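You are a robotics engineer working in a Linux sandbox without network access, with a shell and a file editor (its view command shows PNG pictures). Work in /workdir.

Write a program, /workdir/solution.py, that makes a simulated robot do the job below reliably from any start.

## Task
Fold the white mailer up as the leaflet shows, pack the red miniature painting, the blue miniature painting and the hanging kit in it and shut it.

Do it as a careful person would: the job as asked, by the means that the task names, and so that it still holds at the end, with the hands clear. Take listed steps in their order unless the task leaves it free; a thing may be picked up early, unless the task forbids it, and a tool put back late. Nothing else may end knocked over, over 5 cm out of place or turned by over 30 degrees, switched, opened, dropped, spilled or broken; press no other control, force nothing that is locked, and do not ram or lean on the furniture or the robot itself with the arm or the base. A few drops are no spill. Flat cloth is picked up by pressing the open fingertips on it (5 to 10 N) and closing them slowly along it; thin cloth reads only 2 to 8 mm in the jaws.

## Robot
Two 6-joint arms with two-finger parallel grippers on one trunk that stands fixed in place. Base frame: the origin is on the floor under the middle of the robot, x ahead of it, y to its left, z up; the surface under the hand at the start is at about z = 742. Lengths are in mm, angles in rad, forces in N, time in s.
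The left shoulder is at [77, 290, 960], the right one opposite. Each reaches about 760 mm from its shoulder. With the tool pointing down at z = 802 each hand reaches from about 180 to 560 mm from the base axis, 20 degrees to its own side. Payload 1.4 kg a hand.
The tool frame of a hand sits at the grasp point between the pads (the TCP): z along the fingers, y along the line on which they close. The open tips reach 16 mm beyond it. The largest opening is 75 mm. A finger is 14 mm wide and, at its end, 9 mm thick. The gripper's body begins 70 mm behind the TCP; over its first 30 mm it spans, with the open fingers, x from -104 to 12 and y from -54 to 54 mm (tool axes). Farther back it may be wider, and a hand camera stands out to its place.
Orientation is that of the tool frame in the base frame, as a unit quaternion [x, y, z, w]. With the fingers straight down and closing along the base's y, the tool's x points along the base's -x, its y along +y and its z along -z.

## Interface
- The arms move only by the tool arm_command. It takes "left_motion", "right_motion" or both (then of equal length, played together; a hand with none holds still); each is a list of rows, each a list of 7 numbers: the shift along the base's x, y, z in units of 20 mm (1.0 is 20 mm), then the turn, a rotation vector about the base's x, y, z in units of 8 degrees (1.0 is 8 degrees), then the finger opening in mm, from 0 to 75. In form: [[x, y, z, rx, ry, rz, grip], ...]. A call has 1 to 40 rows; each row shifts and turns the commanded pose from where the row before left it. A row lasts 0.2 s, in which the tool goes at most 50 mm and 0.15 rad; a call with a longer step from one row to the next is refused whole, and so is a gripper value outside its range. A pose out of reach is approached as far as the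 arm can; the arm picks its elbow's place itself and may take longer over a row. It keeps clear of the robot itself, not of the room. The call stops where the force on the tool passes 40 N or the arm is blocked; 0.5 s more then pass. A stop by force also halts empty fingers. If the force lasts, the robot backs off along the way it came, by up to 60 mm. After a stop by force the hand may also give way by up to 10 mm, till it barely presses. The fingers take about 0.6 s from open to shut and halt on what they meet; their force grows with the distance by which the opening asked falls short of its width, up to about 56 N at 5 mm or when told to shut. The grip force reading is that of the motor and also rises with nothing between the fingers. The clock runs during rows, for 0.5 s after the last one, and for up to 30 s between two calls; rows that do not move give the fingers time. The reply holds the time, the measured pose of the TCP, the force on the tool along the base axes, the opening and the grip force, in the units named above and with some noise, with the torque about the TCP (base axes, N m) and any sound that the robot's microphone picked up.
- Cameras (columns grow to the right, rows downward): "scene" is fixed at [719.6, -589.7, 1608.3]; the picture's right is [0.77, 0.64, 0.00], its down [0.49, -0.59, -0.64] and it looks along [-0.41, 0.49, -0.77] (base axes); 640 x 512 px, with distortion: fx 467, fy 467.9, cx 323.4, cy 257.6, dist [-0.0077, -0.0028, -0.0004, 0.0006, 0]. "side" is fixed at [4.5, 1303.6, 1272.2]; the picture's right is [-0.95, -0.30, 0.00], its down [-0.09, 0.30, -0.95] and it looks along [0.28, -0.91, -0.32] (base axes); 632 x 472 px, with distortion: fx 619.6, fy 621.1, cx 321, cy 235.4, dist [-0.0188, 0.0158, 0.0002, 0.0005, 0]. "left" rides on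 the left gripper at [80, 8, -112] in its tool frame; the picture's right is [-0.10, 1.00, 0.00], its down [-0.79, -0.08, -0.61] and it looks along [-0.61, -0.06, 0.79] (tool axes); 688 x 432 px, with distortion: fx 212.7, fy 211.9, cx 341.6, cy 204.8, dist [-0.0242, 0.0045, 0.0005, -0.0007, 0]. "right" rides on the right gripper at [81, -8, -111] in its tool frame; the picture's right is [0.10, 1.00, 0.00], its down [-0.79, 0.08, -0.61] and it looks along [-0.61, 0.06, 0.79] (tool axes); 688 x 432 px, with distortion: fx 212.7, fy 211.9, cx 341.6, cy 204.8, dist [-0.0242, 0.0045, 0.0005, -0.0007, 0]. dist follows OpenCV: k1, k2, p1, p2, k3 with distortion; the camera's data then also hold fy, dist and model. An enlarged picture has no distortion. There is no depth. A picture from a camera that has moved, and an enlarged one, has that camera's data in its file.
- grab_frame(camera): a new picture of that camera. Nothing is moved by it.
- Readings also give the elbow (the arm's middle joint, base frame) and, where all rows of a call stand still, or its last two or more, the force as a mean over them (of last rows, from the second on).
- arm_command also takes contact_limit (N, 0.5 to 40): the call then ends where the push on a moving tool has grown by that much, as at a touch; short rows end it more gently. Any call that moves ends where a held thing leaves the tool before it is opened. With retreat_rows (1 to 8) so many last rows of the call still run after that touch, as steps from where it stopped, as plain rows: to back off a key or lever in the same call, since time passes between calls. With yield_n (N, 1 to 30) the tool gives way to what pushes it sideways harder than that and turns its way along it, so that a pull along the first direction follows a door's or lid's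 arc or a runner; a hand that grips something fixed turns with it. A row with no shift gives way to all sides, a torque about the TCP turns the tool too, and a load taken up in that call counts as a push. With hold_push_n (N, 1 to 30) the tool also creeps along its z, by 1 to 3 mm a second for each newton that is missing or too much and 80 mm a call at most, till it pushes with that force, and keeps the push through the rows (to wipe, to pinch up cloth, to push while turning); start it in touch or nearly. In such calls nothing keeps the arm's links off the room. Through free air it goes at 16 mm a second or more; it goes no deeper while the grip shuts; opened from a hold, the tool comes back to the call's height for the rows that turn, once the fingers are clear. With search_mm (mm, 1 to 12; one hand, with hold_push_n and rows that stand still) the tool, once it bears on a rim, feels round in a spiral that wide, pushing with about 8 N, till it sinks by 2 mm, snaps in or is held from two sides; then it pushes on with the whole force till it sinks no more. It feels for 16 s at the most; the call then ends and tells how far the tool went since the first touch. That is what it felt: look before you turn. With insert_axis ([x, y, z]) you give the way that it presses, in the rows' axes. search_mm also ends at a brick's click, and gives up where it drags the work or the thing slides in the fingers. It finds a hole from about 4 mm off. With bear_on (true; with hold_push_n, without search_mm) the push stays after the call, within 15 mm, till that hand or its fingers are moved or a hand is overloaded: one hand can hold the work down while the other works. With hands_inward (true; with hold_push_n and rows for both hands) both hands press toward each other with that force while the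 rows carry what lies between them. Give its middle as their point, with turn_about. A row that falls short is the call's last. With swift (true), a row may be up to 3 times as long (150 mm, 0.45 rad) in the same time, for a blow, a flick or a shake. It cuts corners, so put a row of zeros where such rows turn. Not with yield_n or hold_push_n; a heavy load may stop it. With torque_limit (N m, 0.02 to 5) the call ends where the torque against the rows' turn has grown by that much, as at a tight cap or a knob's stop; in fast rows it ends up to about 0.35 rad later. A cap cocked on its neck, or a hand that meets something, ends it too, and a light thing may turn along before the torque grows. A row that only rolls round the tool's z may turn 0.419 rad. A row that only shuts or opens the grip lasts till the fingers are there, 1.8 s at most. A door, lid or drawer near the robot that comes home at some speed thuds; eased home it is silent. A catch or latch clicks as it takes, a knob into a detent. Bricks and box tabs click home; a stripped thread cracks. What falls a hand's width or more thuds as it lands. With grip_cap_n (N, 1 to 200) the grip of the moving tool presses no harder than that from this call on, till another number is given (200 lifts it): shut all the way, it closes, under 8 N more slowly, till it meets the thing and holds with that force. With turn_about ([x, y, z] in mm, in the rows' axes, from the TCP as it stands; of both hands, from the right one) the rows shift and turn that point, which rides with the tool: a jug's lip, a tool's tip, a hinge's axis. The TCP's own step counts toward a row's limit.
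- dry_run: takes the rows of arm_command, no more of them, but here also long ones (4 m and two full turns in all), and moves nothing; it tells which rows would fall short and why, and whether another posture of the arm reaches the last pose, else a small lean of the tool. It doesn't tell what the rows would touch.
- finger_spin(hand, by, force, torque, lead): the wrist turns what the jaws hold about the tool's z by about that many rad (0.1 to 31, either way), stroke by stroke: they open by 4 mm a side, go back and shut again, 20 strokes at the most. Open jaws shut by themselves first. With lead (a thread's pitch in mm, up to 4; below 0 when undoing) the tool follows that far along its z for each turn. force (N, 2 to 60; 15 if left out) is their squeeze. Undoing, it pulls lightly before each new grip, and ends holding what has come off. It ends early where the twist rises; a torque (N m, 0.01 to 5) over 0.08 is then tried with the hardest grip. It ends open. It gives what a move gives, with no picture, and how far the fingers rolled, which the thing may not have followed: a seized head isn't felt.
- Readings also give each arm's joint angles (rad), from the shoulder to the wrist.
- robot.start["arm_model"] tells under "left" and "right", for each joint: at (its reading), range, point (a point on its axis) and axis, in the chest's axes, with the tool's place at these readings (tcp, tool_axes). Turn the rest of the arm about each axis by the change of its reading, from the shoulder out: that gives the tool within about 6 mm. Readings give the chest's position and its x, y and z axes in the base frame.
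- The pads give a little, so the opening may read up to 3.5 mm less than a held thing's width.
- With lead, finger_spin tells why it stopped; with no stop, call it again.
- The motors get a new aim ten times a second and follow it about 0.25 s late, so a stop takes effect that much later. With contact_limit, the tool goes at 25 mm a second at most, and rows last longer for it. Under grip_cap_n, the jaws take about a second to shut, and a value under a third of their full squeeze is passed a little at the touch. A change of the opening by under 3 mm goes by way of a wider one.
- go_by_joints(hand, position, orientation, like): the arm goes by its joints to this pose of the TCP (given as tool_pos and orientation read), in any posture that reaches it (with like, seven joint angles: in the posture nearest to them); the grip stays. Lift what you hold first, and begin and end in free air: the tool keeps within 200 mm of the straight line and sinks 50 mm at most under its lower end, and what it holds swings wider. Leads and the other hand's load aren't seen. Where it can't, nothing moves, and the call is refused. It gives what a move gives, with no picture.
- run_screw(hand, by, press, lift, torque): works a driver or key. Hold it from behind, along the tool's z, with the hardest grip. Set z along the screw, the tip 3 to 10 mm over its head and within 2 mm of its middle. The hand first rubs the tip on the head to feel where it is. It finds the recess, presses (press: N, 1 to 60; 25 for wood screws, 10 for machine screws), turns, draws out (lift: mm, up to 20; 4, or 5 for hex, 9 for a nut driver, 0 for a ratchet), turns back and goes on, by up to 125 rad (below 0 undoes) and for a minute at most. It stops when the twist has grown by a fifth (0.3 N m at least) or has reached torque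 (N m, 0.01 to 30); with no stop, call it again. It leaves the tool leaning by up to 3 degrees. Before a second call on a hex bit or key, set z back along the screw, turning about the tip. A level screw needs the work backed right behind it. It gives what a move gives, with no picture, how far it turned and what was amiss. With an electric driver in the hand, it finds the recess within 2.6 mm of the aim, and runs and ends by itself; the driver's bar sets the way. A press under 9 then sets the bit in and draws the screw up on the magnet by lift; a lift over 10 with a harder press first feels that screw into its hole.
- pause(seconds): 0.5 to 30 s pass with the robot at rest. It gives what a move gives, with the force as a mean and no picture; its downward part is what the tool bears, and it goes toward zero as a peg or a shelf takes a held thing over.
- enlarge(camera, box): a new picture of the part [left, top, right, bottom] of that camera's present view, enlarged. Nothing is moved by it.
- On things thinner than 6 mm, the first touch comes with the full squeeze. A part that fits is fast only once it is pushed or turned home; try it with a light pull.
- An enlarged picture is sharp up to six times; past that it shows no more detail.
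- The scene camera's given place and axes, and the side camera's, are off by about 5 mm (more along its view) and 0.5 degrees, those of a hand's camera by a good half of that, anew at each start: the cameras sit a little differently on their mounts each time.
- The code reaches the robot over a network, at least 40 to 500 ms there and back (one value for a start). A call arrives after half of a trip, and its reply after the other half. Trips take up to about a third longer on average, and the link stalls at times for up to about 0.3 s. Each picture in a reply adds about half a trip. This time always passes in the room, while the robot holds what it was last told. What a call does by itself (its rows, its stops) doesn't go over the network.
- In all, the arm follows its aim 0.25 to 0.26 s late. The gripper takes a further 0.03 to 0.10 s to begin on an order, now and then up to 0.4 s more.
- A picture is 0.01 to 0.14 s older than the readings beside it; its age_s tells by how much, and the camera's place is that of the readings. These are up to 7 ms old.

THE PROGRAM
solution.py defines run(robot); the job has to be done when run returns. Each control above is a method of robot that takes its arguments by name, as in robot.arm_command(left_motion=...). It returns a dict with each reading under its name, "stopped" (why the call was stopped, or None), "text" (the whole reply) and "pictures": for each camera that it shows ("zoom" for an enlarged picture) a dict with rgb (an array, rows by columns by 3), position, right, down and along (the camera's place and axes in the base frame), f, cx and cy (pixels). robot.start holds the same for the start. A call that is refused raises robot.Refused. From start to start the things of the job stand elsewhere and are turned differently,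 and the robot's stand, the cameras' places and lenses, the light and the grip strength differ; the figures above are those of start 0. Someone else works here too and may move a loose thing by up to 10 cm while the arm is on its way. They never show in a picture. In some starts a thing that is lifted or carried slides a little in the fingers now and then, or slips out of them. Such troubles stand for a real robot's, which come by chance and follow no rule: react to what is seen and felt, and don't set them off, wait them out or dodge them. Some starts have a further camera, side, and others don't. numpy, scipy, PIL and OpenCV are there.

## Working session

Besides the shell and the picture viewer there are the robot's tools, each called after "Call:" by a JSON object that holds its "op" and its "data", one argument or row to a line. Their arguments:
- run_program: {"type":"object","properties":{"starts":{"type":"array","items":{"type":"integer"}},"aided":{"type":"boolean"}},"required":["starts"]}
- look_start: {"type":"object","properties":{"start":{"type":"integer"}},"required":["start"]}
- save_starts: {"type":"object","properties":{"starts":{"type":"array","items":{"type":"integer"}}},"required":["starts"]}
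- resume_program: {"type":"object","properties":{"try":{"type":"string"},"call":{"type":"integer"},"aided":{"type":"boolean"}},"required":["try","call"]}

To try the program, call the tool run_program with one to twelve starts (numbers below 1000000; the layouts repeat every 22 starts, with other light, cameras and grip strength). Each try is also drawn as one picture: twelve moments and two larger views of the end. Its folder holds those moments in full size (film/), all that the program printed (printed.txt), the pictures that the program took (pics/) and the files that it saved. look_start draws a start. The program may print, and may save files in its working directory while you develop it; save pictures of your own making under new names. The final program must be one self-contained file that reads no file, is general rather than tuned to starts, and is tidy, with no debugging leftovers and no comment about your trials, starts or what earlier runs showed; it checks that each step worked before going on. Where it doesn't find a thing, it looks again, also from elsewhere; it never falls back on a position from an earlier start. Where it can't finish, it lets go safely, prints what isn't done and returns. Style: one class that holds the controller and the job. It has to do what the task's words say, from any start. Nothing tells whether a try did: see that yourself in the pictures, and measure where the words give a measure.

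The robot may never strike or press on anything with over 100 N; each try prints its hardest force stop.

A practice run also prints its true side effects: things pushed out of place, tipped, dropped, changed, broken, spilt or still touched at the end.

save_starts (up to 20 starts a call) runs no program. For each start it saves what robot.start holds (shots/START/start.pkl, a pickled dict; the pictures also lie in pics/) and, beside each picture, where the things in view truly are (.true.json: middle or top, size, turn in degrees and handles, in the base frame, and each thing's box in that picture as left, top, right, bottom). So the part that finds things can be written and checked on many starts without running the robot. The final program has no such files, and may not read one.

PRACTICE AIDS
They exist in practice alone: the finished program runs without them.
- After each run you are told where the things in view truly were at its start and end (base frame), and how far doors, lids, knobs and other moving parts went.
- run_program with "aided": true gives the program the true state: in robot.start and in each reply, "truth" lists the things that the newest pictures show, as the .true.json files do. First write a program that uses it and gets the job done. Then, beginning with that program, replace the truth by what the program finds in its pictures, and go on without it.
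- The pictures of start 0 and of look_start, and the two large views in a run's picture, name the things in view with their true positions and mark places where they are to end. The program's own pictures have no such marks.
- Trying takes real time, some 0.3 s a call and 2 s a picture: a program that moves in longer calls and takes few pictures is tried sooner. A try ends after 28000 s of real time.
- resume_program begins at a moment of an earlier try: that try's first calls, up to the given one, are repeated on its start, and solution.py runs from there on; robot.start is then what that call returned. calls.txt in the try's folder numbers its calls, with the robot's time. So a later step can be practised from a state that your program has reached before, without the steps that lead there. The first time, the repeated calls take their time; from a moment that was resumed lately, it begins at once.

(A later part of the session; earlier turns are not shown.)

Call:
{"op": "run_program", "data": {
  "starts": [176,177,178,179,181,182,183,184,185,186,188,190]
}}

```text
start 176: the program ran to its end; ended at 1195 s after 504 calls; force stops 0; side effects: none; picture: runs/102_start176/film.png
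truly, at the start (base frame, mm): white mailer middle [410.0, -20.0, 743.0], turned -155.0 degrees; red miniature painting middle [297.0, 303.0, 750.0], turned -125.0 degrees; white mailer inside top [412.0, -24.0, 745.0], turned -155.0 degrees; blue miniature painting middle [364.0, 187.0, 750.0], turned -174.0 degrees; hanging kit middle [272.0, -393.0, 750.0], turned -174.0 degrees; white mailer right back ear middle [344.0, -152.0, 743.0], turned to 0.0 degrees (shut 90.0, open 0.0); white mailer right outer wall middle [292.0, -75.0, 743.0], turned to -0.0 degrees (shut 90.0, open 0.0); white mailer right wall top middle [256.0, -91.0, 743.0], turned to 0.0 degrees (shut 90.0, open 0.0); white mailer right inner wall middle [220.0, -108.0, 743.0], turned to 0.0 degrees (shut 90.0, open 0.0); white mailer front wall middle [371.0, 64.0, 743.0], turned to 0.0 degrees (shut 90.0, open 0.0); white mailer back wall middle [449.0, -105.0, 743.0], turned to -0.0 degrees (shut 90.0, open 0.0); white mailer left front ear middle [477.0, 111.0, 743.0], turned to -0.0 degrees (shut 90.0, open 0.0); white mailer right lid wing middle [388.0, -233.0, 743.0], turned to 0.0 degrees (shut 90.0, open 0.0); white mailer right front ear middle [267.0, 15.0, 743.0], turned to -0.0 degrees (shut 90.0, open 0.0); white mailer lid middle [487.0, -188.0, 743.0], turned to -0.0 degrees (shut 90.0, open 0.0); white mailer left outer wall middle [528.0, 34.0, 743.0], turned to -0.0 degrees (shut 90.0, open 0.0)
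truly, at the end (base frame, mm): white mailer middle [353.0, 6.0, 743.0], turned -90.0 degrees; red miniature painting middle [364.0, 4.0, 753.0], turned 92.0 degrees; white mailer inside top [357.0, 6.0, 745.0], turned -90.0 degrees; blue miniature painting middle [364.0, 13.0, 769.0], turned 92.0 degrees; hanging kit middle [364.0, -2.0, 785.0], turned 91.0 degrees; white mailer left wall top middle [353.0, 96.0, 817.0], turned to 87.0 degrees (shut 90.0, open 0.0); white mailer right wall top middle [354.0, -85.0, 817.0], turned to 88.3 degrees (shut 90.0, open 0.0); white mailer left outer wall middle [353.0, 99.0, 780.0], turned to 89.6 degrees (shut 90.0, open 0.0); white mailer right outer wall middle [354.0, -88.0, 780.0], turned to 89.6 degrees (shut 90.0, open 0.0); white mailer right back ear middle [387.0, -84.0, 780.0], turned to 89.5 degrees (shut 90.0, open 0.0); white mailer left back ear middle [386.0, 96.0, 780.0], turned to 89.5 degrees (shut 90.0, open 0.0); white mailer left inner wall middle [353.0, 92.0, 781.0], turned to 92.4 degrees (shut 90.0, open 0.0); white mailer right inner wall middle [354.0, -81.0, 781.0], turned to 91.2 degrees (shut 90.0, open 0.0); white mailer left front ear middle [320.0, 96.0, 780.0], turned to 89.5 degrees (shut 90.0, open 0.0); white mailer left lid wing middle [359.0, 83.0, 788.0], turned to 100.8 degrees (shut 90.0, open 0.0); white mailer right lid wing middle [360.0, -71.0, 787.0], turned to 100.7 degrees (shut 90.0, open 0.0)
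truly, parts that move: white mailer right back ear turns from 90 (shut) to 0 (open) degrees: 0 at the start, -34.5 to 168.2 on the way, 89.5 at the end; white mailer right outer wall turns from 90 (shut) to 0 (open) degrees: -0 at the start, -0 to 90.5 on the way, 89.6 at the end; white mailer right wall top turns from 90 (shut) to 0 (open) degrees: 0 at the start, 0 to 98.2 on the way, 88.3 at the end; white mailer right inner wall turns from 90 (shut) to 0 (open) degrees: 0 at the start, 0 to 109.6 on the way, 91.2 at the end; white mailer front wall turns from 90 (shut) to 0 (open) degrees: 0 at the start, 0 to 148.7 on the way, 87.1 at the end; white mailer back wall turns from 90 (shut) to 0 (open) degrees: -0 at the start, -0 to 149.7 on the way, 87.4 at the end; white mailer left front ear turns from 90 (shut) to 0 (open) degrees: -0 at the start, -28.7 to 172 on the way, 89.5 at the end; white mailer right lid wing turns from 90 (shut) to 0 (open) degrees: 0 at the start, 0 to 172 on the way, 100.7 at the end
The mailer is folded, packed and shut.

start 177: the program ran to its end; ended at 1170 s after 519 calls; force stops 1, the hardest at 40 N; side effects: none; picture: runs/102_start177/film.png
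truly, at the start (base frame, mm): white mailer middle [373.0, 16.0, 743.0], turned -101.0 degrees; red miniature painting middle [353.0, 446.0, 750.0], turned 94.0 degrees; white mailer inside top [377.0, 15.0, 745.0], turned -101.0 degrees; blue miniature painting middle [550.0, 308.0, 750.0], turned -60.0 degrees; hanging kit middle [497.0, -234.0, 750.0], turned -132.0 degrees; white mailer right front ear middle [262.0, -81.0, 743.0], turned to -0.0 degrees (shut 90.0, open 0.0); white mailer front wall middle [282.0, 33.0, 743.0], turned to 0.0 degrees (shut 90.0, open 0.0); white mailer right outer wall middle [349.0, -112.0, 743.0], turned to -0.0 degrees (shut 90.0, open 0.0); white mailer right wall top middle [342.0, -151.0, 743.0], turned to 0.0 degrees (shut 90.0, open 0.0); white mailer left front ear middle [304.0, 146.0, 743.0], turned to -0.0 degrees (shut 90.0, open 0.0); white mailer left inner wall middle [411.0, 221.0, 743.0], turned to 0.0 degrees (shut 90.0, open 0.0); white mailer left wall top middle [404.0, 183.0, 743.0], turned to 0.0 degrees (shut 90.0, open 0.0); white mailer right inner wall middle [334.0, -190.0, 743.0], turned to 0.0 degrees (shut 90.0, open 0.0); white mailer left outer wall middle [397.0, 144.0, 743.0], turned to -0.0 degrees (shut 90.0, open 0.0); white mailer right back ear middle [442.0, -114.0, 743.0], turned to 0.0 degrees (shut 90.0, open 0.0); white mailer back wall middle [464.0, -1.0, 743.0], turned to -0.0 degrees (shut 90.0, open 0.0)
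truly, at the end (base frame, mm): white mailer middle [343.0, 3.0, 743.0], turned -89.0 degrees; red miniature painting middle [352.0, 13.0, 753.0], turned -89.0 degrees; white mailer inside top [347.0, 3.0, 745.0], turned -89.0 degrees; blue miniature painting middle [353.0, 8.0, 769.0], turned -90.0 degrees; hanging kit middle [356.0, 0.0, 785.0], turned -89.0 degrees; white mailer left wall top middle [342.0, 93.0, 817.0], turned to 89.7 degrees (shut 90.0, open 0.0); white mailer right wall top middle [344.0, -87.0, 817.0], turned to 90.0 degrees (shut 90.0, open 0.0); white mailer left outer wall middle [342.0, 97.0, 780.0], turned to 89.6 degrees (shut 90.0, open 0.0); white mailer left back ear middle [374.0, 94.0, 779.0], turned to 89.5 degrees (shut 90.0, open 0.0); white mailer left inner wall middle [342.0, 90.0, 781.0], turned to 89.7 degrees (shut 90.0, open 0.0); white mailer left lid wing middle [348.0, 80.0, 788.0], turned to 100.3 degrees (shut 90.0, open 0.0); white mailer right outer wall middle [345.0, -90.0, 780.0], turned to 89.6 degrees (shut 90.0, open 0.0); white mailer left front ear middle [309.0, 93.0, 780.0], turned to 89.5 degrees (shut 90.0, open 0.0); white mailer right back ear middle [377.0, -87.0, 779.0], turned to 89.5 degrees (shut 90.0, open 0.0); white mailer right inner wall middle [344.0, -83.0, 781.0], turned to 89.4 degrees (shut 90.0, open 0.0); white mailer right front ear middle [311.0, -87.0, 780.0], turned to 89.5 degrees (shut 90.0, open 0.0)
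truly, parts that move: white mailer right front ear turns from 90 (shut) to 0 (open) degrees: -0 at the start, -35.7 to 172 on the way, 89.5 at the end; white mailer front wall turns from 90 (shut) to 0 (open) degrees: 0 at the start, 0 to 150.3 on the way, 87 at the end; white mailer right outer wall turns from 90 (shut) to 0 (open) degrees: -0 at the start, -0 to 90.5 on the way, 89.6 at the end; white mailer right wall top turns from 90 (shut) to 0 (open) degrees: 0 at the start, 0 to 98.9 on the way, 90 at the end; white mailer left front ear turns from 90 (shut) to 0 (open) degrees: -0 at the start, -35.7 to 172 on the way, 89.5 at the end; white mailer left inner wall turns from 90 (shut) to 0 (open) degrees: 0 at the start, -0.1 to 110.7 on the way, 89.7 at the end; white mailer left wall top turns from 90 (shut) to 0 (open) degrees: 0 at the start, 0 to 99.5 on the way, 89.7 at the end; white mailer right inner wall turns from 90 (shut) to 0 (open) degrees: 0 at the start, 0 to 108 on the way, 89.4 at the end
The mailer is folded, packed and shut.

start 178: the program ran to its end; ended at 1102 s after 454 calls; force stops 2, the hardest at 40 N; side effects: none; picture: runs/102_start178/film.png
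truly, at the start (base frame, mm): white mailer middle [421.0, -37.0, 743.0], turned -51.0 degrees; red miniature painting middle [351.0, 448.0, 750.0], turned 153.0 degrees; white mailer inside top [424.0, -35.0, 745.0], turned -51.0 degrees; blue miniature painting middle [391.0, 265.0, 750.0], turned -55.0 degrees; hanging kit middle [412.0, -292.0, 750.0], turned -116.0 degrees; white mailer front wall middle [349.0, -95.0, 743.0], turned to 0.0 degrees (shut 90.0, open 0.0); white mailer left front ear middle [277.0, -4.0, 743.0], turned to -0.0 degrees (shut 90.0, open 0.0); white mailer left inner wall middle [290.0, 126.0, 743.0], turned to 0.0 degrees (shut 90.0, open 0.0); white mailer right front ear middle [421.0, -184.0, 743.0], turned to -0.0 degrees (shut 90.0, open 0.0); white mailer left wall top middle [315.0, 96.0, 743.0], turned to 0.0 degrees (shut 90.0, open 0.0); white mailer left outer wall middle [340.0, 65.0, 743.0], turned to -0.0 degrees (shut 90.0, open 0.0); white mailer left back ear middle [421.0, 110.0, 743.0], turned to 0.0 degrees (shut 90.0, open 0.0); white mailer right outer wall middle [502.0, -139.0, 743.0], turned to -0.0 degrees (shut 90.0, open 0.0); white mailer left lid wing middle [496.0, 163.0, 743.0], turned to 0.0 degrees (shut 90.0, open 0.0); white mailer back wall middle [494.0, 21.0, 743.0], turned to -0.0 degrees (shut 90.0, open 0.0); white mailer right wall top middle [527.0, -170.0, 743.0], turned to 0.0 degrees (shut 90.0, open 0.0)
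truly, at the end (base frame, mm): white mailer middle [345.0, 14.0, 743.0], turned -88.0 degrees; red miniature painting middle [354.0, 17.0, 753.0], turned 93.0 degrees; white mailer inside top [349.0, 14.0, 745.0], turned -88.0 degrees; blue miniature painting middle [355.0, 20.0, 769.0], turned -88.0 degrees; hanging kit middle [358.0, 12.0, 785.0], turned -88.0 degrees; white mailer left wall top middle [342.0, 104.0, 817.0], turned to 89.2 degrees (shut 90.0, open 0.0); white mailer right wall top middle [348.0, -76.0, 816.0], turned to 90.7 degrees (shut 90.0, open 0.0); white mailer left outer wall middle [342.0, 107.0, 780.0], turned to 89.6 degrees (shut 90.0, open 0.0); white mailer left back ear middle [374.0, 105.0, 779.0], turned to 89.5 degrees (shut 90.0, open 0.0); white mailer left inner wall middle [342.0, 100.0, 781.0], turned to 90.2 degrees (shut 90.0, open 0.0); white mailer left lid wing middle [348.0, 91.0, 788.0], turned to 101.0 degrees (shut 90.0, open 0.0); white mailer left front ear middle [309.0, 103.0, 780.0], turned to 89.5 degrees (shut 90.0, open 0.0); white mailer right outer wall middle [349.0, -80.0, 780.0], turned to 89.6 degrees (shut 90.0, open 0.0); white mailer right back ear middle [381.0, -75.0, 779.0], turned to 89.5 degrees (shut 90.0, open 0.0); white mailer right inner wall middle [348.0, -72.0, 780.0], turned to 88.7 degrees (shut 90.0, open 0.0); white mailer right front ear middle [315.0, -77.0, 780.0], turned to 89.5 degrees (shut 90.0, open 0.0)
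truly, parts that move: white mailer front wall turns from 90 (shut) to 0 (open) degrees: 0 at the start, 0 to 149.6 on the way, 87 at the end; white mailer left front ear turns from 90 (shut) to 0 (open) degrees: -0 at the start, -32.6 to 172 on the way, 89.5 at the end; white mailer left inner wall turns from 90 (shut) to 0 (open) degrees: 0 at the start, 0 to 108.7 on the way, 90.2 at the end; white mailer right front ear turns from 90 (shut) to 0 (open) degrees: -0 at the start, -32.6 to 172 on the way, 89.5 at the end; white mailer left wall top turns from 90 (shut) to 0 (open) degrees: 0 at the start, -0.1 to 99.3 on the way, 89.2 at the end; white mailer left outer wall turns from 90 (shut) to 0 (open) degrees: -0 at the start, -0 to 90.4 on the way, 89.6 at the end; white mailer left back ear turns from 90 (shut) to 0 (open) degrees: 0 at the start, -44.7 to 167.6 on the way, 89.5 at the end; white mailer right outer wall turns from 90 (shut) to 0 (open) degrees: -0 at the start, -0 to 90.4 on the way, 89.6 at the end
The mailer is folded, packed and shut.

start 179: the program ran to its end; ended at 1178 s after 461 calls; force stops 0; side effects: none; picture: runs/102_start179/film.png
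truly, at the start (base frame, mm): white mailer middle [451.0, -122.0, 743.0], turned 8.0 degrees; red miniature painting middle [491.0, 376.0, 750.0], turned 78.0 degrees; white mailer inside top [450.0, -118.0, 745.0], turned 8.0 degrees; blue miniature painting middle [365.0, 279.0, 750.0], turned 0.0 degrees; hanging kit middle [276.0, -240.0, 750.0], turned 81.0 degrees; white mailer left outer wall middle [322.0, -139.0, 743.0], turned to -0.0 degrees (shut 90.0, open 0.0); white mailer left wall top middle [283.0, -144.0, 743.0], turned to 0.0 degrees (shut 90.0, open 0.0); white mailer left inner wall middle [244.0, -149.0, 743.0], turned to 0.0 degrees (shut 90.0, open 0.0); white mailer tuck flap middle [415.0, 148.0, 743.0], turned to -0.0 degrees (shut 90.0, open 0.0); white mailer left back ear middle [325.0, -46.0, 743.0], turned to 0.0 degrees (shut 90.0, open 0.0); white mailer left front ear middle [349.0, -228.0, 743.0], turned to -0.0 degrees (shut 90.0, open 0.0); white mailer left lid wing middle [319.0, 46.0, 743.0], turned to 0.0 degrees (shut 90.0, open 0.0); white mailer lid middle [427.0, 61.0, 743.0], turned to -0.0 degrees (shut 90.0, open 0.0); white mailer back wall middle [439.0, -29.0, 743.0], turned to -0.0 degrees (shut 90.0, open 0.0); white mailer front wall middle [463.0, -213.0, 743.0], turned to 0.0 degrees (shut 90.0, open 0.0); white mailer right lid wing middle [535.0, 75.0, 743.0], turned to 0.0 degrees (shut 90.0, open 0.0)
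truly, at the end (base frame, mm): white mailer middle [344.0, 24.0, 743.0], turned -86.0 degrees; red miniature painting middle [356.0, 31.0, 753.0], turned -85.0 degrees; white mailer inside top [348.0, 25.0, 745.0], turned -86.0 degrees; blue miniature painting middle [353.0, 28.0, 769.0], turned -84.0 degrees; hanging kit middle [358.0, 19.0, 785.0], turned 94.0 degrees; white mailer left wall top middle [338.0, 114.0, 816.0], turned to 92.6 degrees (shut 90.0, open 0.0); white mailer right wall top middle [350.0, -66.0, 816.0], turned to 93.3 degrees (shut 90.0, open 0.0); white mailer left outer wall middle [337.0, 118.0, 780.0], turned to 89.6 degrees (shut 90.0, open 0.0); white mailer left back ear middle [370.0, 116.0, 779.0], turned to 89.5 degrees (shut 90.0, open 0.0); white mailer left inner wall middle [338.0, 111.0, 780.0], turned to 86.9 degrees (shut 90.0, open 0.0); white mailer left lid wing middle [344.0, 101.0, 788.0], turned to 101.1 degrees (shut 90.0, open 0.0); white mailer left front ear middle [304.0, 112.0, 780.0], turned to 89.5 degrees (shut 90.0, open 0.0); white mailer right outer wall middle [350.0, -69.0, 780.0], turned to 89.6 degrees (shut 90.0, open 0.0); white mailer right back ear middle [382.0, -63.0, 779.0], turned to 89.5 degrees (shut 90.0, open 0.0); white mailer right inner wall middle [349.0, -62.0, 780.0], turned to 86.1 degrees (shut 90.0, open 0.0); white mailer right front ear middle [317.0, -68.0, 780.0], turned to 89.5 degrees (shut 90.0, open 0.0)
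truly, parts that move: white mailer left outer wall turns from 90 (shut) to 0 (open) degrees: -0 at the start, -0 to 90.5 on the way, 89.6 at the end; white mailer left wall top turns from 90 (shut) to 0 (open) degrees: 0 at the start, -0.1 to 99.4 on the way, 92.6 at the end; white mailer left inner wall turns from 90 (shut) to 0 (open) degrees: 0 at the start, 0 to 106 on the way, 86.9 at the end; white mailer tuck flap turns from 90 (shut) to 0 (open) degrees: -0 at the start, -2.9 to 114.2 on the way, 85.5 at the end; white mailer left back ear turns from 90 (shut) to 0 (open) degrees: 0 at the start, -53.8 to 168.8 on the way, 89.5 at the end; white mailer left front ear turns from 90 (shut) to 0 (open) degrees: -0 at the start, -30.1 to 172 on the way, 89.5 at the end; white mailer left lid wing turns from 90 (shut) to 0 (open) degrees: 0 at the start, 0 to 172 on the way, 101.1 at the end; white mailer lid turns from 90 (shut) to 0 (open) degrees: -0 at the start, -8.9 to 93.9 on the way, 93.9 at the end
The mailer is folded, packed and shut.

start 181: the program ran to its end; ended at 1194 s after 484 calls; force stops 0; side effects: none; picture: runs/102_start181/film.png
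truly, at the start (base frame, mm): white mailer middle [412.0, -175.0, 743.0], turned -17.0 degrees; red miniature painting middle [326.0, 268.0, 750.0], turned -19.0 degrees; white mailer inside top [413.0, -171.0, 745.0], turned -17.0 degrees; blue miniature painting middle [497.0, 276.0, 750.0], turned 48.0 degrees; hanging kit middle [364.0, -471.0, 750.0], turned 35.0 degrees; white mailer left lid wing middle [362.0, 33.0, 743.0], turned to 0.0 degrees (shut 90.0, open 0.0); white mailer left back ear middle [329.0, -54.0, 743.0], turned to 0.0 degrees (shut 90.0, open 0.0); white mailer left outer wall middle [288.0, -137.0, 743.0], turned to -0.0 degrees (shut 90.0, open 0.0); white mailer left wall top middle [250.0, -125.0, 743.0], turned to -0.0 degrees (shut 90.0, open 0.0); white mailer left front ear middle [275.0, -229.0, 743.0], turned to -0.0 degrees (shut 90.0, open 0.0); white mailer left inner wall middle [212.0, -113.0, 743.0], turned to -0.0 degrees (shut 90.0, open 0.0); white mailer lid middle [466.0, 1.0, 743.0], turned to -0.0 degrees (shut 90.0, open 0.0); white mailer front wall middle [385.0, -264.0, 743.0], turned to 0.0 degrees (shut 90.0, open 0.0); white mailer tuck flap middle [492.0, 85.0, 743.0], turned to -0.0 degrees (shut 90.0, open 0.0); white mailer back wall middle [440.0, -86.0, 743.0], turned to -0.0 degrees (shut 90.0, open 0.0); white mailer right front ear middle [495.0, -296.0, 743.0], turned to -0.0 degrees (shut 90.0, open 0.0)
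truly, at the end (base frame, mm): white mailer middle [339.0, -5.0, 743.0], turned -92.0 degrees; red miniature painting middle [347.0, -3.0, 753.0], turned -92.0 degrees; white mailer inside top [343.0, -5.0, 745.0], turned -92.0 degrees; blue miniature painting middle [347.0, 1.0, 769.0], turned -91.0 degrees; hanging kit middle [348.0, -7.0, 785.0], turned -92.0 degrees; white mailer left wall top middle [342.0, 85.0, 816.0], turned to 91.8 degrees (shut 90.0, open 0.0); white mailer right wall top middle [335.0, -95.0, 816.0], turned to 92.5 degrees (shut 90.0, open 0.0); white mailer left outer wall middle [342.0, 89.0, 780.0], turned to 89.6 degrees (shut 90.0, open 0.0); white mailer left back ear middle [374.0, 84.0, 780.0], turned to 89.5 degrees (shut 90.0, open 0.0); white mailer left inner wall middle [342.0, 82.0, 780.0], turned to 87.7 degrees (shut 90.0, open 0.0); white mailer left lid wing middle [347.0, 72.0, 788.0], turned to 100.5 degrees (shut 90.0, open 0.0); white mailer left front ear middle [308.0, 87.0, 780.0], turned to 89.5 degrees (shut 90.0, open 0.0); white mailer right outer wall middle [335.0, -98.0, 780.0], turned to 89.6 degrees (shut 90.0, open 0.0); white mailer right back ear middle [368.0, -96.0, 780.0], turned to 89.5 degrees (shut 90.0, open 0.0); white mailer right inner wall middle [336.0, -91.0, 780.0], turned to 86.9 degrees (shut 90.0, open 0.0); white mailer right lid wing middle [342.0, -82.0, 787.0], turned to 100.7 degrees (shut 90.0, open 0.0)
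truly, parts that move: white mailer left lid wing turns from 90 (shut) to 0 (open) degrees: 0 at the start, 0 to 172 on the way, 100.5 at the end; white mailer left back ear turns from 90 (shut) to 0 (open) degrees: 0 at the start, -37.7 to 170.9 on the way, 89.5 at the end; white mailer left outer wall turns from 90 (shut) to 0 (open) degrees: -0 at the start, -0 to 90.4 on the way, 89.6 at the end; white mailer left wall top turns from 90 (shut) to 0 (open) degrees: -0 at the start, -0.1 to 99.4 on the way, 91.8 at the end; white mailer left front ear turns from 90 (shut) to 0 (open) degrees: -0 at the start, -68.7 to 172 on the way, 89.5 at the end; white mailer left inner wall turns from 90 (shut) to 0 (open) degrees: -0 at the start, -0 to 110.5 on the way, 87.7 at the end; white mailer lid turns from 90 (shut) to 0 (open) degrees: -0 at the start, -4.1 to 94.5 on the way, 94.5 at the end; white mailer front wall turns from 90 (shut) to 0 (open) degrees: 0 at the start, 0 to 159.7 on the way, 86.8 at the end
The mailer is folded, packed and shut.

start 182: the program ran to its end; ended at 1165 s after 514 calls; force stops 0; side effects: none; picture: runs/102_start182/film.png
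truly, at the start (base frame, mm): white mailer middle [425.0, -86.0, 743.0], turned -87.0 degrees; red miniature painting middle [455.0, 335.0, 750.0], turned 65.0 degrees; white mailer inside top [429.0, -86.0, 745.0], turned -87.0 degrees; blue miniature painting middle [335.0, 282.0, 750.0], turned -1.0 degrees; hanging kit middle [248.0, -191.0, 750.0], turned 111.0 degrees; white mailer front wall middle [332.0, -91.0, 743.0], turned to 0.0 degrees (shut 90.0, open 0.0); white mailer left inner wall middle [413.0, 123.0, 743.0], turned to 0.0 degrees (shut 90.0, open 0.0); white mailer right front ear middle [340.0, -206.0, 743.0], turned to -0.0 degrees (shut 90.0, open 0.0); white mailer left front ear middle [327.0, 24.0, 743.0], turned to -0.0 degrees (shut 90.0, open 0.0); white mailer left wall top middle [415.0, 84.0, 743.0], turned to 0.0 degrees (shut 90.0, open 0.0); white mailer right outer wall middle [432.0, -216.0, 743.0], turned to -0.0 degrees (shut 90.0, open 0.0); white mailer left outer wall middle [417.0, 44.0, 743.0], turned to -0.0 degrees (shut 90.0, open 0.0); white mailer back wall middle [518.0, -81.0, 743.0], turned to -0.0 degrees (shut 90.0, open 0.0); white mailer right wall top middle [434.0, -256.0, 743.0], turned to 0.0 degrees (shut 90.0, open 0.0); white mailer right back ear middle [523.0, -196.0, 743.0], turned to 0.0 degrees (shut 90.0, open 0.0); white mailer left back ear middle [510.0, 34.0, 743.0], turned to 0.0 degrees (shut 90.0, open 0.0)
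truly, at the end (base frame, mm): white mailer middle [355.0, 4.0, 743.0], turned -90.0 degrees; red miniature painting middle [362.0, 13.0, 753.0], turned -86.0 degrees; white mailer inside top [359.0, 4.0, 745.0], turned -90.0 degrees; blue miniature painting middle [366.0, 11.0, 769.0], turned 93.0 degrees; hanging kit middle [371.0, 0.0, 785.0], turned 92.0 degrees; white mailer left wall top middle [355.0, 94.0, 817.0], turned to 90.1 degrees (shut 90.0, open 0.0); white mailer right wall top middle [356.0, -87.0, 817.0], turned to 88.4 degrees (shut 90.0, open 0.0); white mailer left outer wall middle [355.0, 97.0, 780.0], turned to 89.6 degrees (shut 90.0, open 0.0); white mailer left back ear middle [387.0, 94.0, 779.0], turned to 89.5 degrees (shut 90.0, open 0.0); white mailer right outer wall middle [356.0, -90.0, 780.0], turned to 89.6 degrees (shut 90.0, open 0.0); white mailer left inner wall middle [355.0, 90.0, 781.0], turned to 89.4 degrees (shut 90.0, open 0.0); white mailer left front ear middle [322.0, 94.0, 780.0], turned to 89.5 degrees (shut 90.0, open 0.0); white mailer left lid wing middle [359.0, 80.0, 788.0], turned to 101.5 degrees (shut 90.0, open 0.0); white mailer right back ear middle [388.0, -86.0, 779.0], turned to 89.5 degrees (shut 90.0, open 0.0); white mailer right inner wall middle [356.0, -83.0, 781.0], turned to 91.1 degrees (shut 90.0, open 0.0); white mailer right lid wing middle [360.0, -73.0, 787.0], turned to 100.4 degrees (shut 90.0, open 0.0)
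truly, parts that move: white mailer front wall turns from 90 (shut) to 0 (open) degrees: 0 at the start, 0 to 148.6 on the way, 87.8 at the end; white mailer left inner wall turns from 90 (shut) to 0 (open) degrees: 0 at the start, 0 to 111 on the way, 89.4 at the end; white mailer right front ear turns from 90 (shut) to 0 (open) degrees: -0 at the start, -28.1 to 172 on the way, 89.5 at the end; white mailer left front ear turns from 90 (shut) to 0 (open) degrees: -0 at the start, -28.1 to 172 on the way, 89.5 at the end; white mailer left wall top turns from 90 (shut) to 0 (open) degrees: 0 at the start, 0 to 99.2 on the way, 90.1 at the end; white mailer right outer wall turns from 90 (shut) to 0 (open) degrees: -0 at the start, -0 to 90.4 on the way, 89.6 at the end; white mailer left outer wall turns from 90 (shut) to 0 (open) degrees: -0 at the start, -0.1 to 90.4 on the way, 89.6 at the end; white mailer back wall turns from 90 (shut) to 0 (open) degrees: -0 at the start, -0 to 150.8 on the way, 88.8 at the end
The mailer is folded, packed and shut.

start 183: the program ran to its end; ended at 1163 s after 488 calls; force stops 0; side effects: none; picture: runs/102_start183/film.png
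truly, at the start (base frame, mm): white mailer middle [417.0, -31.0, 743.0], turned -146.0 degrees; red miniature painting middle [297.0, 403.0, 750.0], turned -43.0 degrees; white mailer inside top [420.0, -35.0, 745.0], turned -146.0 degrees; blue miniature painting middle [378.0, 242.0, 750.0], turned 18.0 degrees; hanging kit middle [242.0, -262.0, 750.0], turned 58.0 degrees; white mailer right front ear middle [271.0, -21.0, 743.0], turned to -0.0 degrees (shut 90.0, open 0.0); white mailer right wall top middle [277.0, -127.0, 743.0], turned to 0.0 degrees (shut 90.0, open 0.0); white mailer right outer wall middle [310.0, -105.0, 743.0], turned to -0.0 degrees (shut 90.0, open 0.0); white mailer right inner wall middle [245.0, -149.0, 743.0], turned to 0.0 degrees (shut 90.0, open 0.0); white mailer left front ear middle [461.0, 109.0, 743.0], turned to -0.0 degrees (shut 90.0, open 0.0); white mailer front wall middle [365.0, 45.0, 743.0], turned to 0.0 degrees (shut 90.0, open 0.0); white mailer right back ear middle [374.0, -172.0, 743.0], turned to 0.0 degrees (shut 90.0, open 0.0); white mailer back wall middle [470.0, -108.0, 743.0], turned to -0.0 degrees (shut 90.0, open 0.0); white mailer left outer wall middle [525.0, 42.0, 743.0], turned to -0.0 degrees (shut 90.0, open 0.0); white mailer left wall top middle [558.0, 65.0, 743.0], turned to 0.0 degrees (shut 90.0, open 0.0); white mailer right lid wing middle [431.0, -245.0, 743.0], turned to 0.0 degrees (shut 90.0, open 0.0)
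truly, at the end (base frame, mm): white mailer middle [346.0, -7.0, 743.0], turned -92.0 degrees; red miniature painting middle [357.0, -6.0, 753.0], turned -90.0 degrees; white mailer inside top [349.0, -7.0, 745.0], turned -92.0 degrees; blue miniature painting middle [356.0, -5.0, 769.0], turned -90.0 degrees; hanging kit middle [361.0, -10.0, 785.0], turned 88.0 degrees; white mailer left wall top middle [349.0, 83.0, 816.0], turned to 93.2 degrees (shut 90.0, open 0.0); white mailer right wall top middle [342.0, -97.0, 816.0], turned to 93.1 degrees (shut 90.0, open 0.0); white mailer left outer wall middle [349.0, 86.0, 780.0], turned to 89.6 degrees (shut 90.0, open 0.0); white mailer right outer wall middle [342.0, -100.0, 780.0], turned to 89.6 degrees (shut 90.0, open 0.0); white mailer right back ear middle [374.0, -98.0, 780.0], turned to 89.5 degrees (shut 90.0, open 0.0); white mailer left back ear middle [382.0, 82.0, 780.0], turned to 89.5 degrees (shut 90.0, open 0.0); white mailer left inner wall middle [349.0, 79.0, 780.0], turned to 86.3 degrees (shut 90.0, open 0.0); white mailer left front ear middle [316.0, 84.0, 780.0], turned to 89.5 degrees (shut 90.0, open 0.0); white mailer right inner wall middle [342.0, -93.0, 780.0], turned to 86.3 degrees (shut 90.0, open 0.0); white mailer left lid wing middle [355.0, 70.0, 788.0], turned to 100.6 degrees (shut 90.0, open 0.0); white mailer right lid wing middle [348.0, -84.0, 787.0], turned to 100.7 degrees (shut 90.0, open 0.0)
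truly, parts that move: white mailer right front ear turns from 90 (shut) to 0 (open) degrees: -0 at the start, -67.7 to 172 on the way, 89.5 at the end; white mailer right wall top turns from 90 (shut) to 0 (open) degrees: 0 at the start, 0 to 99.4 on the way, 93.1 at the end; white mailer right outer wall turns from 90 (shut) to 0 (open) degrees: -0 at the start, -0 to 90.4 on the way, 89.6 at the end; white mailer right inner wall turns from 90 (shut) to 0 (open) degrees: 0 at the start, 0 to 100.8 on the way, 86.3 at the end; white mailer left front ear turns from 90 (shut) to 0 (open) degrees: -0 at the start, -67.7 to 172 on the way, 89.5 at the end; white mailer front wall turns from 90 (shut) to 0 (open) degrees: 0 at the start, 0 to 159.5 on the way, 87 at the end; white mailer right back ear turns from 90 (shut) to 0 (open) degrees: 0 at the start, -41.2 to 172 on the way, 89.5 at the end; white mailer back wall turns from 90 (shut) to 0 (open) degrees: -0 at the start, -0 to 151.4 on the way, 87.9 at the end
The mailer is folded, packed and shut.

start 184: the program ran to its end; ended at 1170 s after 472 calls; force stops 0; side effects: none; picture: runs/102_start184/film.png
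truly, at the start (base frame, mm): white mailer middle [463.0, 11.0, 743.0], turned -139.0 degrees; red miniature painting middle [361.0, 188.0, 750.0], turned -156.0 degrees; white mailer inside top [466.0, 8.0, 745.0], turned -139.0 degrees; blue miniature painting middle [414.0, 344.0, 750.0], turned 168.0 degrees; hanging kit middle [412.0, -268.0, 750.0], turned -175.0 degrees; white mailer right inner wall middle [306.0, -127.0, 743.0], turned to 0.0 degrees (shut 90.0, open 0.0); white mailer right wall top middle [336.0, -101.0, 743.0], turned to 0.0 degrees (shut 90.0, open 0.0); white mailer right outer wall middle [365.0, -75.0, 743.0], turned to -0.0 degrees (shut 90.0, open 0.0); white mailer front wall middle [402.0, 81.0, 743.0], turned to 0.0 degrees (shut 90.0, open 0.0); white mailer right back ear middle [437.0, -134.0, 743.0], turned to 0.0 degrees (shut 90.0, open 0.0); white mailer right front ear middle [316.0, 4.0, 743.0], turned to -0.0 degrees (shut 90.0, open 0.0); white mailer left front ear middle [489.0, 156.0, 743.0], turned to -0.0 degrees (shut 90.0, open 0.0); white mailer right lid wing middle [503.0, -199.0, 743.0], turned to 0.0 degrees (shut 90.0, open 0.0); white mailer left outer wall middle [561.0, 97.0, 743.0], turned to -0.0 degrees (shut 90.0, open 0.0); white mailer back wall middle [525.0, -59.0, 743.0], turned to -0.0 degrees (shut 90.0, open 0.0); white mailer left wall top middle [591.0, 123.0, 743.0], turned to 0.0 degrees (shut 90.0, open 0.0)
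truly, at the end (base frame, mm): white mailer middle [337.0, 2.0, 743.0], turned -90.0 degrees; red miniature painting middle [346.0, 9.0, 753.0], turned -88.0 degrees; white mailer inside top [341.0, 2.0, 745.0], turned -90.0 degrees; blue miniature painting middle [348.0, 10.0, 769.0], turned 91.0 degrees; white mailer left wall top middle [338.0, 92.0, 816.0], turned to 93.1 degrees (shut 90.0, open 0.0); white mailer right wall top middle [337.0, -88.0, 816.0], turned to 93.1 degrees (shut 90.0, open 0.0); white mailer left outer wall middle [338.0, 96.0, 780.0], turned to 89.6 degrees (shut 90.0, open 0.0); white mailer left back ear middle [370.0, 92.0, 780.0], turned to 89.5 degrees (shut 90.0, open 0.0); white mailer right outer wall middle [337.0, -92.0, 780.0], turned to 89.6 degrees (shut 90.0, open 0.0); white mailer left inner wall middle [338.0, 88.0, 780.0], turned to 86.4 degrees (shut 90.0, open 0.0); white mailer left lid wing middle [344.0, 79.0, 788.0], turned to 100.8 degrees (shut 90.0, open 0.0); white mailer right back ear middle [370.0, -88.0, 780.0], turned to 89.5 degrees (shut 90.0, open 0.0); white mailer left front ear middle [305.0, 92.0, 780.0], turned to 89.5 degrees (shut 90.0, open 0.0); white mailer right inner wall middle [337.0, -84.0, 780.0], turned to 86.3 degrees (shut 90.0, open 0.0); white mailer right lid wing middle [343.0, -75.0, 787.0], turned to 100.9 degrees (shut 90.0, open 0.0); white mailer right front ear middle [304.0, -88.0, 780.0], turned to 89.5 degrees (shut 90.0, open 0.0)
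truly, parts that move: white mailer right inner wall turns from 90 (shut) to 0 (open) degrees: 0 at the start, 0 to 108.7 on the way, 86.3 at the end; white mailer right wall top turns from 90 (shut) to 0 (open) degrees: 0 at the start, 0 to 99.3 on the way, 93.1 at the end; white mailer right outer wall turns from 90 (shut) to 0 (open) degrees: -0 at the start, -0.1 to 90.5 on the way, 89.6 at the end; white mailer front wall turns from 90 (shut) to 0 (open) degrees: 0 at the start, 0 to 158.2 on the way, 87.1 at the end; white mailer right back ear turns from 90 (shut) to 0 (open) degrees: 0 at the start, -41.4 to 171.9 on the way, 89.5 at the end; white mailer right front ear turns from 90 (shut) to 0 (open) degrees: -0 at the start, -63.6 to 172 on the way, 89.5 at the end; white mailer left front ear turns from 90 (shut) to 0 (open) degrees: -0 at the start, -63.6 to 172 on the way, 89.5 at the end; white mailer right lid wing turns from 90 (shut) to 0 (open) degrees: 0 at the start, 0 to 172 on the way, 100.9 at the end
The mailer is folded, packed and shut.

start 185: the program ran to its end; ended at 1130 s after 503 calls; force stops 0; side effects: none; picture: runs/102_start185/film.png
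truly, at the start (base frame, mm): white mailer middle [394.0, -39.0, 743.0], turned -98.0 degrees; red miniature painting middle [301.0, 309.0, 750.0], turned -129.0 degrees; white mailer inside top [398.0, -40.0, 745.0], turned -98.0 degrees; blue miniature painting middle [515.0, 248.0, 750.0], turned 117.0 degrees; hanging kit middle [322.0, -480.0, 750.0], turned 164.0 degrees; white mailer left front ear middle [320.0, 88.0, 743.0], turned to -0.0 degrees (shut 90.0, open 0.0); white mailer left outer wall middle [413.0, 90.0, 743.0], turned to -0.0 degrees (shut 90.0, open 0.0); white mailer left wall top middle [418.0, 129.0, 743.0], turned to 0.0 degrees (shut 90.0, open 0.0); white mailer right front ear middle [288.0, -140.0, 743.0], turned to -0.0 degrees (shut 90.0, open 0.0); white mailer front wall middle [303.0, -26.0, 743.0], turned to 0.0 degrees (shut 90.0, open 0.0); white mailer left inner wall middle [424.0, 168.0, 743.0], turned to 0.0 degrees (shut 90.0, open 0.0); white mailer right outer wall middle [376.0, -168.0, 743.0], turned to -0.0 degrees (shut 90.0, open 0.0); white mailer right wall top middle [371.0, -207.0, 743.0], turned to 0.0 degrees (shut 90.0, open 0.0); white mailer right inner wall middle [365.0, -246.0, 743.0], turned to 0.0 degrees (shut 90.0, open 0.0); white mailer left back ear middle [501.0, 62.0, 743.0], turned to 0.0 degrees (shut 90.0, open 0.0); white mailer right back ear middle [469.0, -166.0, 743.0], turned to 0.0 degrees (shut 90.0, open 0.0)
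truly, at the end (base frame, mm): white mailer middle [336.0, 10.0, 743.0], turned -88.0 degrees; red miniature painting middle [348.0, 17.0, 753.0], turned 93.0 degrees; white mailer inside top [340.0, 10.0, 745.0], turned -88.0 degrees; blue miniature painting middle [349.0, 16.0, 769.0], turned 93.0 degrees; hanging kit middle [349.0, 9.0, 785.0], turned -88.0 degrees; white mailer left wall top middle [333.0, 100.0, 817.0], turned to 85.2 degrees (shut 90.0, open 0.0); white mailer right wall top middle [339.0, -80.0, 817.0], turned to 85.0 degrees (shut 90.0, open 0.0); white mailer left outer wall middle [333.0, 104.0, 780.0], turned to 89.6 degrees (shut 90.0, open 0.0); white mailer left back ear middle [366.0, 101.0, 779.0], turned to 89.5 degrees (shut 90.0, open 0.0); white mailer left lid wing middle [337.0, 87.0, 791.0], turned to 101.0 degrees (shut 90.0, open 0.0); white mailer left inner wall middle [333.0, 97.0, 781.0], turned to 94.2 degrees (shut 90.0, open 0.0); white mailer right outer wall middle [339.0, -83.0, 780.0], turned to 89.6 degrees (shut 90.0, open 0.0); white mailer left front ear middle [300.0, 99.0, 780.0], turned to 89.5 degrees (shut 90.0, open 0.0); white mailer right back ear middle [371.0, -79.0, 779.0], turned to 89.5 degrees (shut 90.0, open 0.0); white mailer right inner wall middle [339.0, -76.0, 781.0], turned to 94.4 degrees (shut 90.0, open 0.0); white mailer right lid wing middle [342.0, -67.0, 791.0], turned to 100.7 degrees (shut 90.0, open 0.0)
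truly, parts that move: white mailer left front ear turns from 90 (shut) to 0 (open) degrees: -0 at the start, -32.3 to 172 on the way, 89.5 at the end; white mailer left outer wall turns from 90 (shut) to 0 (open) degrees: -0 at the start, -0 to 90.5 on the way, 89.6 at the end; white mailer left wall top turns from 90 (shut) to 0 (open) degrees: 0 at the start, 0 to 99.4 on the way, 85.2 at the end; white mailer right front ear turns from 90 (shut) to 0 (open) degrees: -0 at the start, -32.3 to 172 on the way, 89.5 at the end; white mailer front wall turns from 90 (shut) to 0 (open) degrees: 0 at the start, 0 to 149.5 on the way, 86.8 at the end; white mailer left inner wall turns from 90 (shut) to 0 (open) degrees: 0 at the start, 0 to 110.3 on the way, 94.2 at the end; white mailer right outer wall turns from 90 (shut) to 0 (open) degrees: -0 at the start, -0 to 90.5 on the way, 89.6 at the end; white mailer right wall top turns from 90 (shut) to 0 (open) degrees: 0 at the start, 0 to 98.1 on the way, 85 at the end
The mailer is folded, packed and shut.

start 186: the program ran to its end; ended at 1292 s after 532 calls; force stops 0; side effects: none; picture: runs/102_start186/film.png
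truly, at the start (base frame, mm): white mailer middle [415.0, 164.0, 743.0], turned -131.0 degrees; red miniature painting middle [348.0, 385.0, 750.0], turned -162.0 degrees; white mailer inside top [418.0, 161.0, 745.0], turned -131.0 degrees; blue miniature painting middle [232.0, 307.0, 750.0], turned -86.0 degrees; hanging kit middle [310.0, -131.0, 750.0], turned -118.0 degrees; white mailer right inner wall middle [280.0, 5.0, 743.0], turned to 0.0 degrees (shut 90.0, open 0.0); white mailer right wall top middle [305.0, 35.0, 743.0], turned to 0.0 degrees (shut 90.0, open 0.0); white mailer right outer wall middle [331.0, 65.0, 743.0], turned to -0.0 degrees (shut 90.0, open 0.0); white mailer right front ear middle [271.0, 136.0, 743.0], turned to -0.0 degrees (shut 90.0, open 0.0); white mailer right back ear middle [410.0, 17.0, 743.0], turned to 0.0 degrees (shut 90.0, open 0.0); white mailer front wall middle [345.0, 224.0, 743.0], turned to 0.0 degrees (shut 90.0, open 0.0); white mailer left front ear middle [421.0, 311.0, 743.0], turned to -0.0 degrees (shut 90.0, open 0.0); white mailer right lid wing middle [484.0, -39.0, 743.0], turned to 0.0 degrees (shut 90.0, open 0.0); white mailer back wall middle [486.0, 103.0, 743.0], turned to -0.0 degrees (shut 90.0, open 0.0); white mailer lid middle [556.0, 44.0, 743.0], turned to -0.0 degrees (shut 90.0, open 0.0); white mailer left outer wall middle [500.0, 263.0, 743.0], turned to -0.0 degrees (shut 90.0, open 0.0)
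truly, at the end (base frame, mm): white mailer middle [330.0, 15.0, 743.0], turned -91.0 degrees; red miniature painting middle [336.0, 21.0, 753.0], turned 90.0 degrees; white mailer inside top [334.0, 15.0, 745.0], turned -91.0 degrees; blue miniature painting middle [337.0, 19.0, 769.0], turned -90.0 degrees; hanging kit middle [337.0, 16.0, 785.0], turned -91.0 degrees; white mailer left wall top middle [331.0, 105.0, 816.0], turned to 90.8 degrees (shut 90.0, open 0.0); white mailer right wall top middle [328.0, -76.0, 816.0], turned to 93.3 degrees (shut 90.0, open 0.0); white mailer left outer wall middle [331.0, 108.0, 780.0], turned to 89.6 degrees (shut 90.0, open 0.0); white mailer left back ear middle [364.0, 104.0, 780.0], turned to 89.5 degrees (shut 90.0, open 0.0); white mailer left inner wall middle [331.0, 101.0, 780.0], turned to 88.6 degrees (shut 90.0, open 0.0); white mailer left front ear middle [298.0, 105.0, 780.0], turned to 89.5 degrees (shut 90.0, open 0.0); white mailer left lid wing middle [337.0, 92.0, 788.0], turned to 100.8 degrees (shut 90.0, open 0.0); white mailer right outer wall middle [328.0, -79.0, 780.0], turned to 89.6 degrees (shut 90.0, open 0.0); white mailer right back ear middle [361.0, -76.0, 780.0], turned to 89.5 degrees (shut 90.0, open 0.0); white mailer right inner wall middle [328.0, -72.0, 780.0], turned to 86.1 degrees (shut 90.0, open 0.0); white mailer right lid wing middle [335.0, -62.0, 787.0], turned to 100.8 degrees (shut 90.0, open 0.0)
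truly, parts that move: white mailer right inner wall turns from 90 (shut) to 0 (open) degrees: 0 at the start, 0 to 103.4 on the way, 86.1 at the end; white mailer right wall top turns from 90 (shut) to 0 (open) degrees: 0 at the start, 0 to 99.3 on the way, 93.3 at the end; white mailer right outer wall turns from 90 (shut) to 0 (open) degrees: -0 at the start, -0 to 90.4 on the way, 89.6 at the end; white mailer right front ear turns from 90 (shut) to 0 (open) degrees: -0 at the start, -71.1 to 172 on the way, 89.5 at the end; white mailer right back ear turns from 90 (shut) to 0 (open) degrees: 0 at the start, -54.4 to 172 on the way, 89.5 at the end; white mailer front wall turns from 90 (shut) to 0 (open) degrees: 0 at the start, 0 to 160.4 on the way, 86.5 at the end; white mailer left front ear turns from 90 (shut) to 0 (open) degrees: -0 at the start, -71.1 to 172 on the way, 89.5 at the end; white mailer right lid wing turns from 90 (shut) to 0 (open) degrees: 0 at the start, 0 to 172 on the way, 100.8 at the end
The mailer is folded, packed and shut.

start 188: the program ran to its end; ended at 1221 s after 492 calls; force stops 0; side effects: none; picture: runs/102_start188/film.png
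truly, at the start (base frame, mm): white mailer middle [367.0, -36.0, 743.0], turned 54.0 degrees; red miniature painting middle [363.0, 253.0, 750.0], turned 96.0 degrees; white mailer inside top [364.0, -34.0, 745.0], turned 54.0 degrees; blue miniature painting middle [252.0, 287.0, 750.0], turned -49.0 degrees; hanging kit middle [329.0, -293.0, 750.0], turned -129.0 degrees; white mailer right lid wing middle [281.0, 160.0, 743.0], turned to 0.0 degrees (shut 90.0, open 0.0); white mailer right back ear middle [360.0, 111.0, 743.0], turned to 0.0 degrees (shut 90.0, open 0.0); white mailer left back ear middle [226.0, -76.0, 743.0], turned to 0.0 degrees (shut 90.0, open 0.0); white mailer left outer wall middle [292.0, -142.0, 743.0], turned to -0.0 degrees (shut 90.0, open 0.0); white mailer back wall middle [291.0, 18.0, 743.0], turned to -0.0 degrees (shut 90.0, open 0.0); white mailer left wall top middle [268.0, -174.0, 743.0], turned to 0.0 degrees (shut 90.0, open 0.0); white mailer right wall top middle [466.0, 102.0, 743.0], turned to 0.0 degrees (shut 90.0, open 0.0); white mailer right inner wall middle [489.0, 134.0, 743.0], turned to 0.0 degrees (shut 90.0, open 0.0); white mailer left lid wing middle [154.0, -18.0, 743.0], turned to 0.0 degrees (shut 90.0, open 0.0); white mailer right outer wall middle [443.0, 70.0, 743.0], turned to -0.0 degrees (shut 90.0, open 0.0); white mailer left inner wall middle [246.0, -206.0, 743.0], turned to 0.0 degrees (shut 90.0, open 0.0)
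truly, at the end (base frame, mm): white mailer middle [341.0, 20.0, 743.0], turned -89.0 degrees; red miniature painting middle [350.0, 23.0, 753.0], turned 93.0 degrees; white mailer inside top [345.0, 20.0, 745.0], turned -89.0 degrees; blue miniature painting middle [350.0, 23.0, 769.0], turned -89.0 degrees; hanging kit middle [351.0, 17.0, 785.0], turned -89.0 degrees; white mailer left wall top middle [340.0, 110.0, 816.0], turned to 93.0 degrees (shut 90.0, open 0.0); white mailer right wall top middle [343.0, -71.0, 816.0], turned to 91.2 degrees (shut 90.0, open 0.0); white mailer left outer wall middle [340.0, 113.0, 780.0], turned to 89.6 degrees (shut 90.0, open 0.0); white mailer left back ear middle [372.0, 110.0, 780.0], turned to 89.5 degrees (shut 90.0, open 0.0); white mailer left inner wall middle [340.0, 106.0, 780.0], turned to 86.4 degrees (shut 90.0, open 0.0); white mailer left lid wing middle [346.0, 96.0, 788.0], turned to 101.8 degrees (shut 90.0, open 0.0); white mailer left front ear middle [307.0, 109.0, 780.0], turned to 89.5 degrees (shut 90.0, open 0.0); white mailer right outer wall middle [343.0, -74.0, 780.0], turned to 89.6 degrees (shut 90.0, open 0.0); white mailer right back ear middle [375.0, -70.0, 780.0], turned to 89.5 degrees (shut 90.0, open 0.0); white mailer right inner wall middle [343.0, -67.0, 780.0], turned to 88.3 degrees (shut 90.0, open 0.0); white mailer right lid wing middle [349.0, -57.0, 787.0], turned to 100.8 degrees (shut 90.0, open 0.0)
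truly, parts that move: white mailer right lid wing turns from 90 (shut) to 0 (open) degrees: 0 at the start, 0 to 172 on the way, 100.8 at the end; white mailer right back ear turns from 90 (shut) to 0 (open) degrees: 0 at the start, -42.9 to 172 on the way, 89.5 at the end; white mailer left back ear turns from 90 (shut) to 0 (open) degrees: 0 at the start, -42.9 to 172 on the way, 89.5 at the end; white mailer left outer wall turns from 90 (shut) to 0 (open) degrees: -0 at the start, -0 to 90.5 on the way, 89.6 at the end; white mailer back wall turns from 90 (shut) to 0 (open) degrees: -0 at the start, -0 to 151.8 on the way, 87.9 at the end; white mailer left wall top turns from 90 (shut) to 0 (open) degrees: 0 at the start, 0 to 99 on the way, 93 at the end; white mailer right wall top turns from 90 (shut) to 0 (open) degrees: 0 at the start, 0 to 99.2 on the way, 91.2 at the end; white mailer right inner wall turns from 90 (shut) to 0 (open) degrees: 0 at the start, 0 to 106.5 on the way, 88.3 at the end
The mailer is folded, packed and shut.

start 190: the program ran to its end; ended at 1091 s after 474 calls; force stops 0; side effects: none; picture: runs/102_start190/film.png
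truly, at the start (base frame, mm): white mailer middle [402.0, 118.0, 743.0], turned -8.0 degrees; red miniature painting middle [232.0, 322.0, 750.0], turned 52.0 degrees; white mailer inside top [403.0, 122.0, 745.0], turned -8.0 degrees; blue miniature painting middle [287.0, 458.0, 750.0], turned 173.0 degrees; hanging kit middle [536.0, -91.0, 750.0], turned -107.0 degrees; white mailer left lid wing middle [321.0, 316.0, 743.0], turned to 0.0 degrees (shut 90.0, open 0.0); white mailer tuck flap middle [442.0, 388.0, 743.0], turned to -0.0 degrees (shut 90.0, open 0.0); white mailer lid middle [429.0, 301.0, 743.0], turned to -0.0 degrees (shut 90.0, open 0.0); white mailer left back ear middle [302.0, 226.0, 743.0], turned to 0.0 degrees (shut 90.0, open 0.0); white mailer back wall middle [416.0, 211.0, 743.0], turned to -0.0 degrees (shut 90.0, open 0.0); white mailer right lid wing middle [537.0, 285.0, 743.0], turned to 0.0 degrees (shut 90.0, open 0.0); white mailer left outer wall middle [274.0, 137.0, 743.0], turned to -0.0 degrees (shut 90.0, open 0.0); white mailer left wall top middle [234.0, 143.0, 743.0], turned to 0.0 degrees (shut 90.0, open 0.0); white mailer left inner wall middle [196.0, 149.0, 743.0], turned to 0.0 degrees (shut 90.0, open 0.0); white mailer right back ear middle [530.0, 192.0, 743.0], turned to 0.0 degrees (shut 90.0, open 0.0); white mailer left front ear middle [275.0, 45.0, 743.0], turned to -0.0 degrees (shut 90.0, open 0.0)
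truly, at the end (base frame, mm): white mailer middle [354.0, 12.0, 743.0], turned -93.0 degrees; red miniature painting middle [364.0, 14.0, 753.0], turned -92.0 degrees; white mailer inside top [358.0, 12.0, 745.0], turned -93.0 degrees; blue miniature painting middle [363.0, 16.0, 769.0], turned 88.0 degrees; hanging kit middle [366.0, 14.0, 785.0], turned -91.0 degrees; white mailer left wall top middle [359.0, 102.0, 816.0], turned to 92.5 degrees (shut 90.0, open 0.0); white mailer right wall top middle [349.0, -78.0, 816.0], turned to 92.5 degrees (shut 90.0, open 0.0); white mailer left outer wall middle [360.0, 105.0, 780.0], turned to 89.6 degrees (shut 90.0, open 0.0); white mailer left front ear middle [326.0, 104.0, 780.0], turned to 89.5 degrees (shut 90.0, open 0.0); white mailer left inner wall middle [359.0, 98.0, 780.0], turned to 87.0 degrees (shut 90.0, open 0.0); white mailer left back ear middle [392.0, 100.0, 780.0], turned to 89.5 degrees (shut 90.0, open 0.0); white mailer left lid wing middle [366.0, 88.0, 787.0], turned to 100.6 degrees (shut 90.0, open 0.0); white mailer right outer wall middle [349.0, -82.0, 780.0], turned to 89.6 degrees (shut 90.0, open 0.0); white mailer right back ear middle [382.0, -80.0, 780.0], turned to 89.5 degrees (shut 90.0, open 0.0); white mailer right inner wall middle [349.0, -74.0, 780.0], turned to 86.9 degrees (shut 90.0, open 0.0); white mailer right lid wing middle [357.0, -65.0, 788.0], turned to 102.6 degrees (shut 90.0, open 0.0)
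truly, parts that move: white mailer left lid wing turns from 90 (shut) to 0 (open) degrees: 0 at the start, -0.1 to 172 on the way, 100.6 at the end; white mailer tuck flap turns from 90 (shut) to 0 (open) degrees: -0 at the start, -2 to 114.2 on the way, 83.7 at the end; white mailer lid turns from 90 (shut) to 0 (open) degrees: -0 at the start, -6.8 to 95.5 on the way, 95.5 at the end; white mailer left back ear turns from 90 (shut) to 0 (open) degrees: 0 at the start, -44.8 to 171.8 on the way, 89.5 at the end; white mailer back wall turns from 90 (shut) to 0 (open) degrees: -0 at the start, -0 to 152.3 on the way, 86.9 at the end; white mailer right lid wing turns from 90 (shut) to 0 (open) degrees: 0 at the start, 0 to 172 on the way, 102.6 at the end; white mailer left outer wall turns from 90 (shut) to 0 (open) degrees: -0 at the start, -0 to 90.6 on the way, 89.6 at the end; white mailer left wall top turns from 90 (shut) to 0 (open) degrees: 0 at the start, 0 to 99 on the way, 92.5 at the end
The mailer is folded, packed and shut.
```

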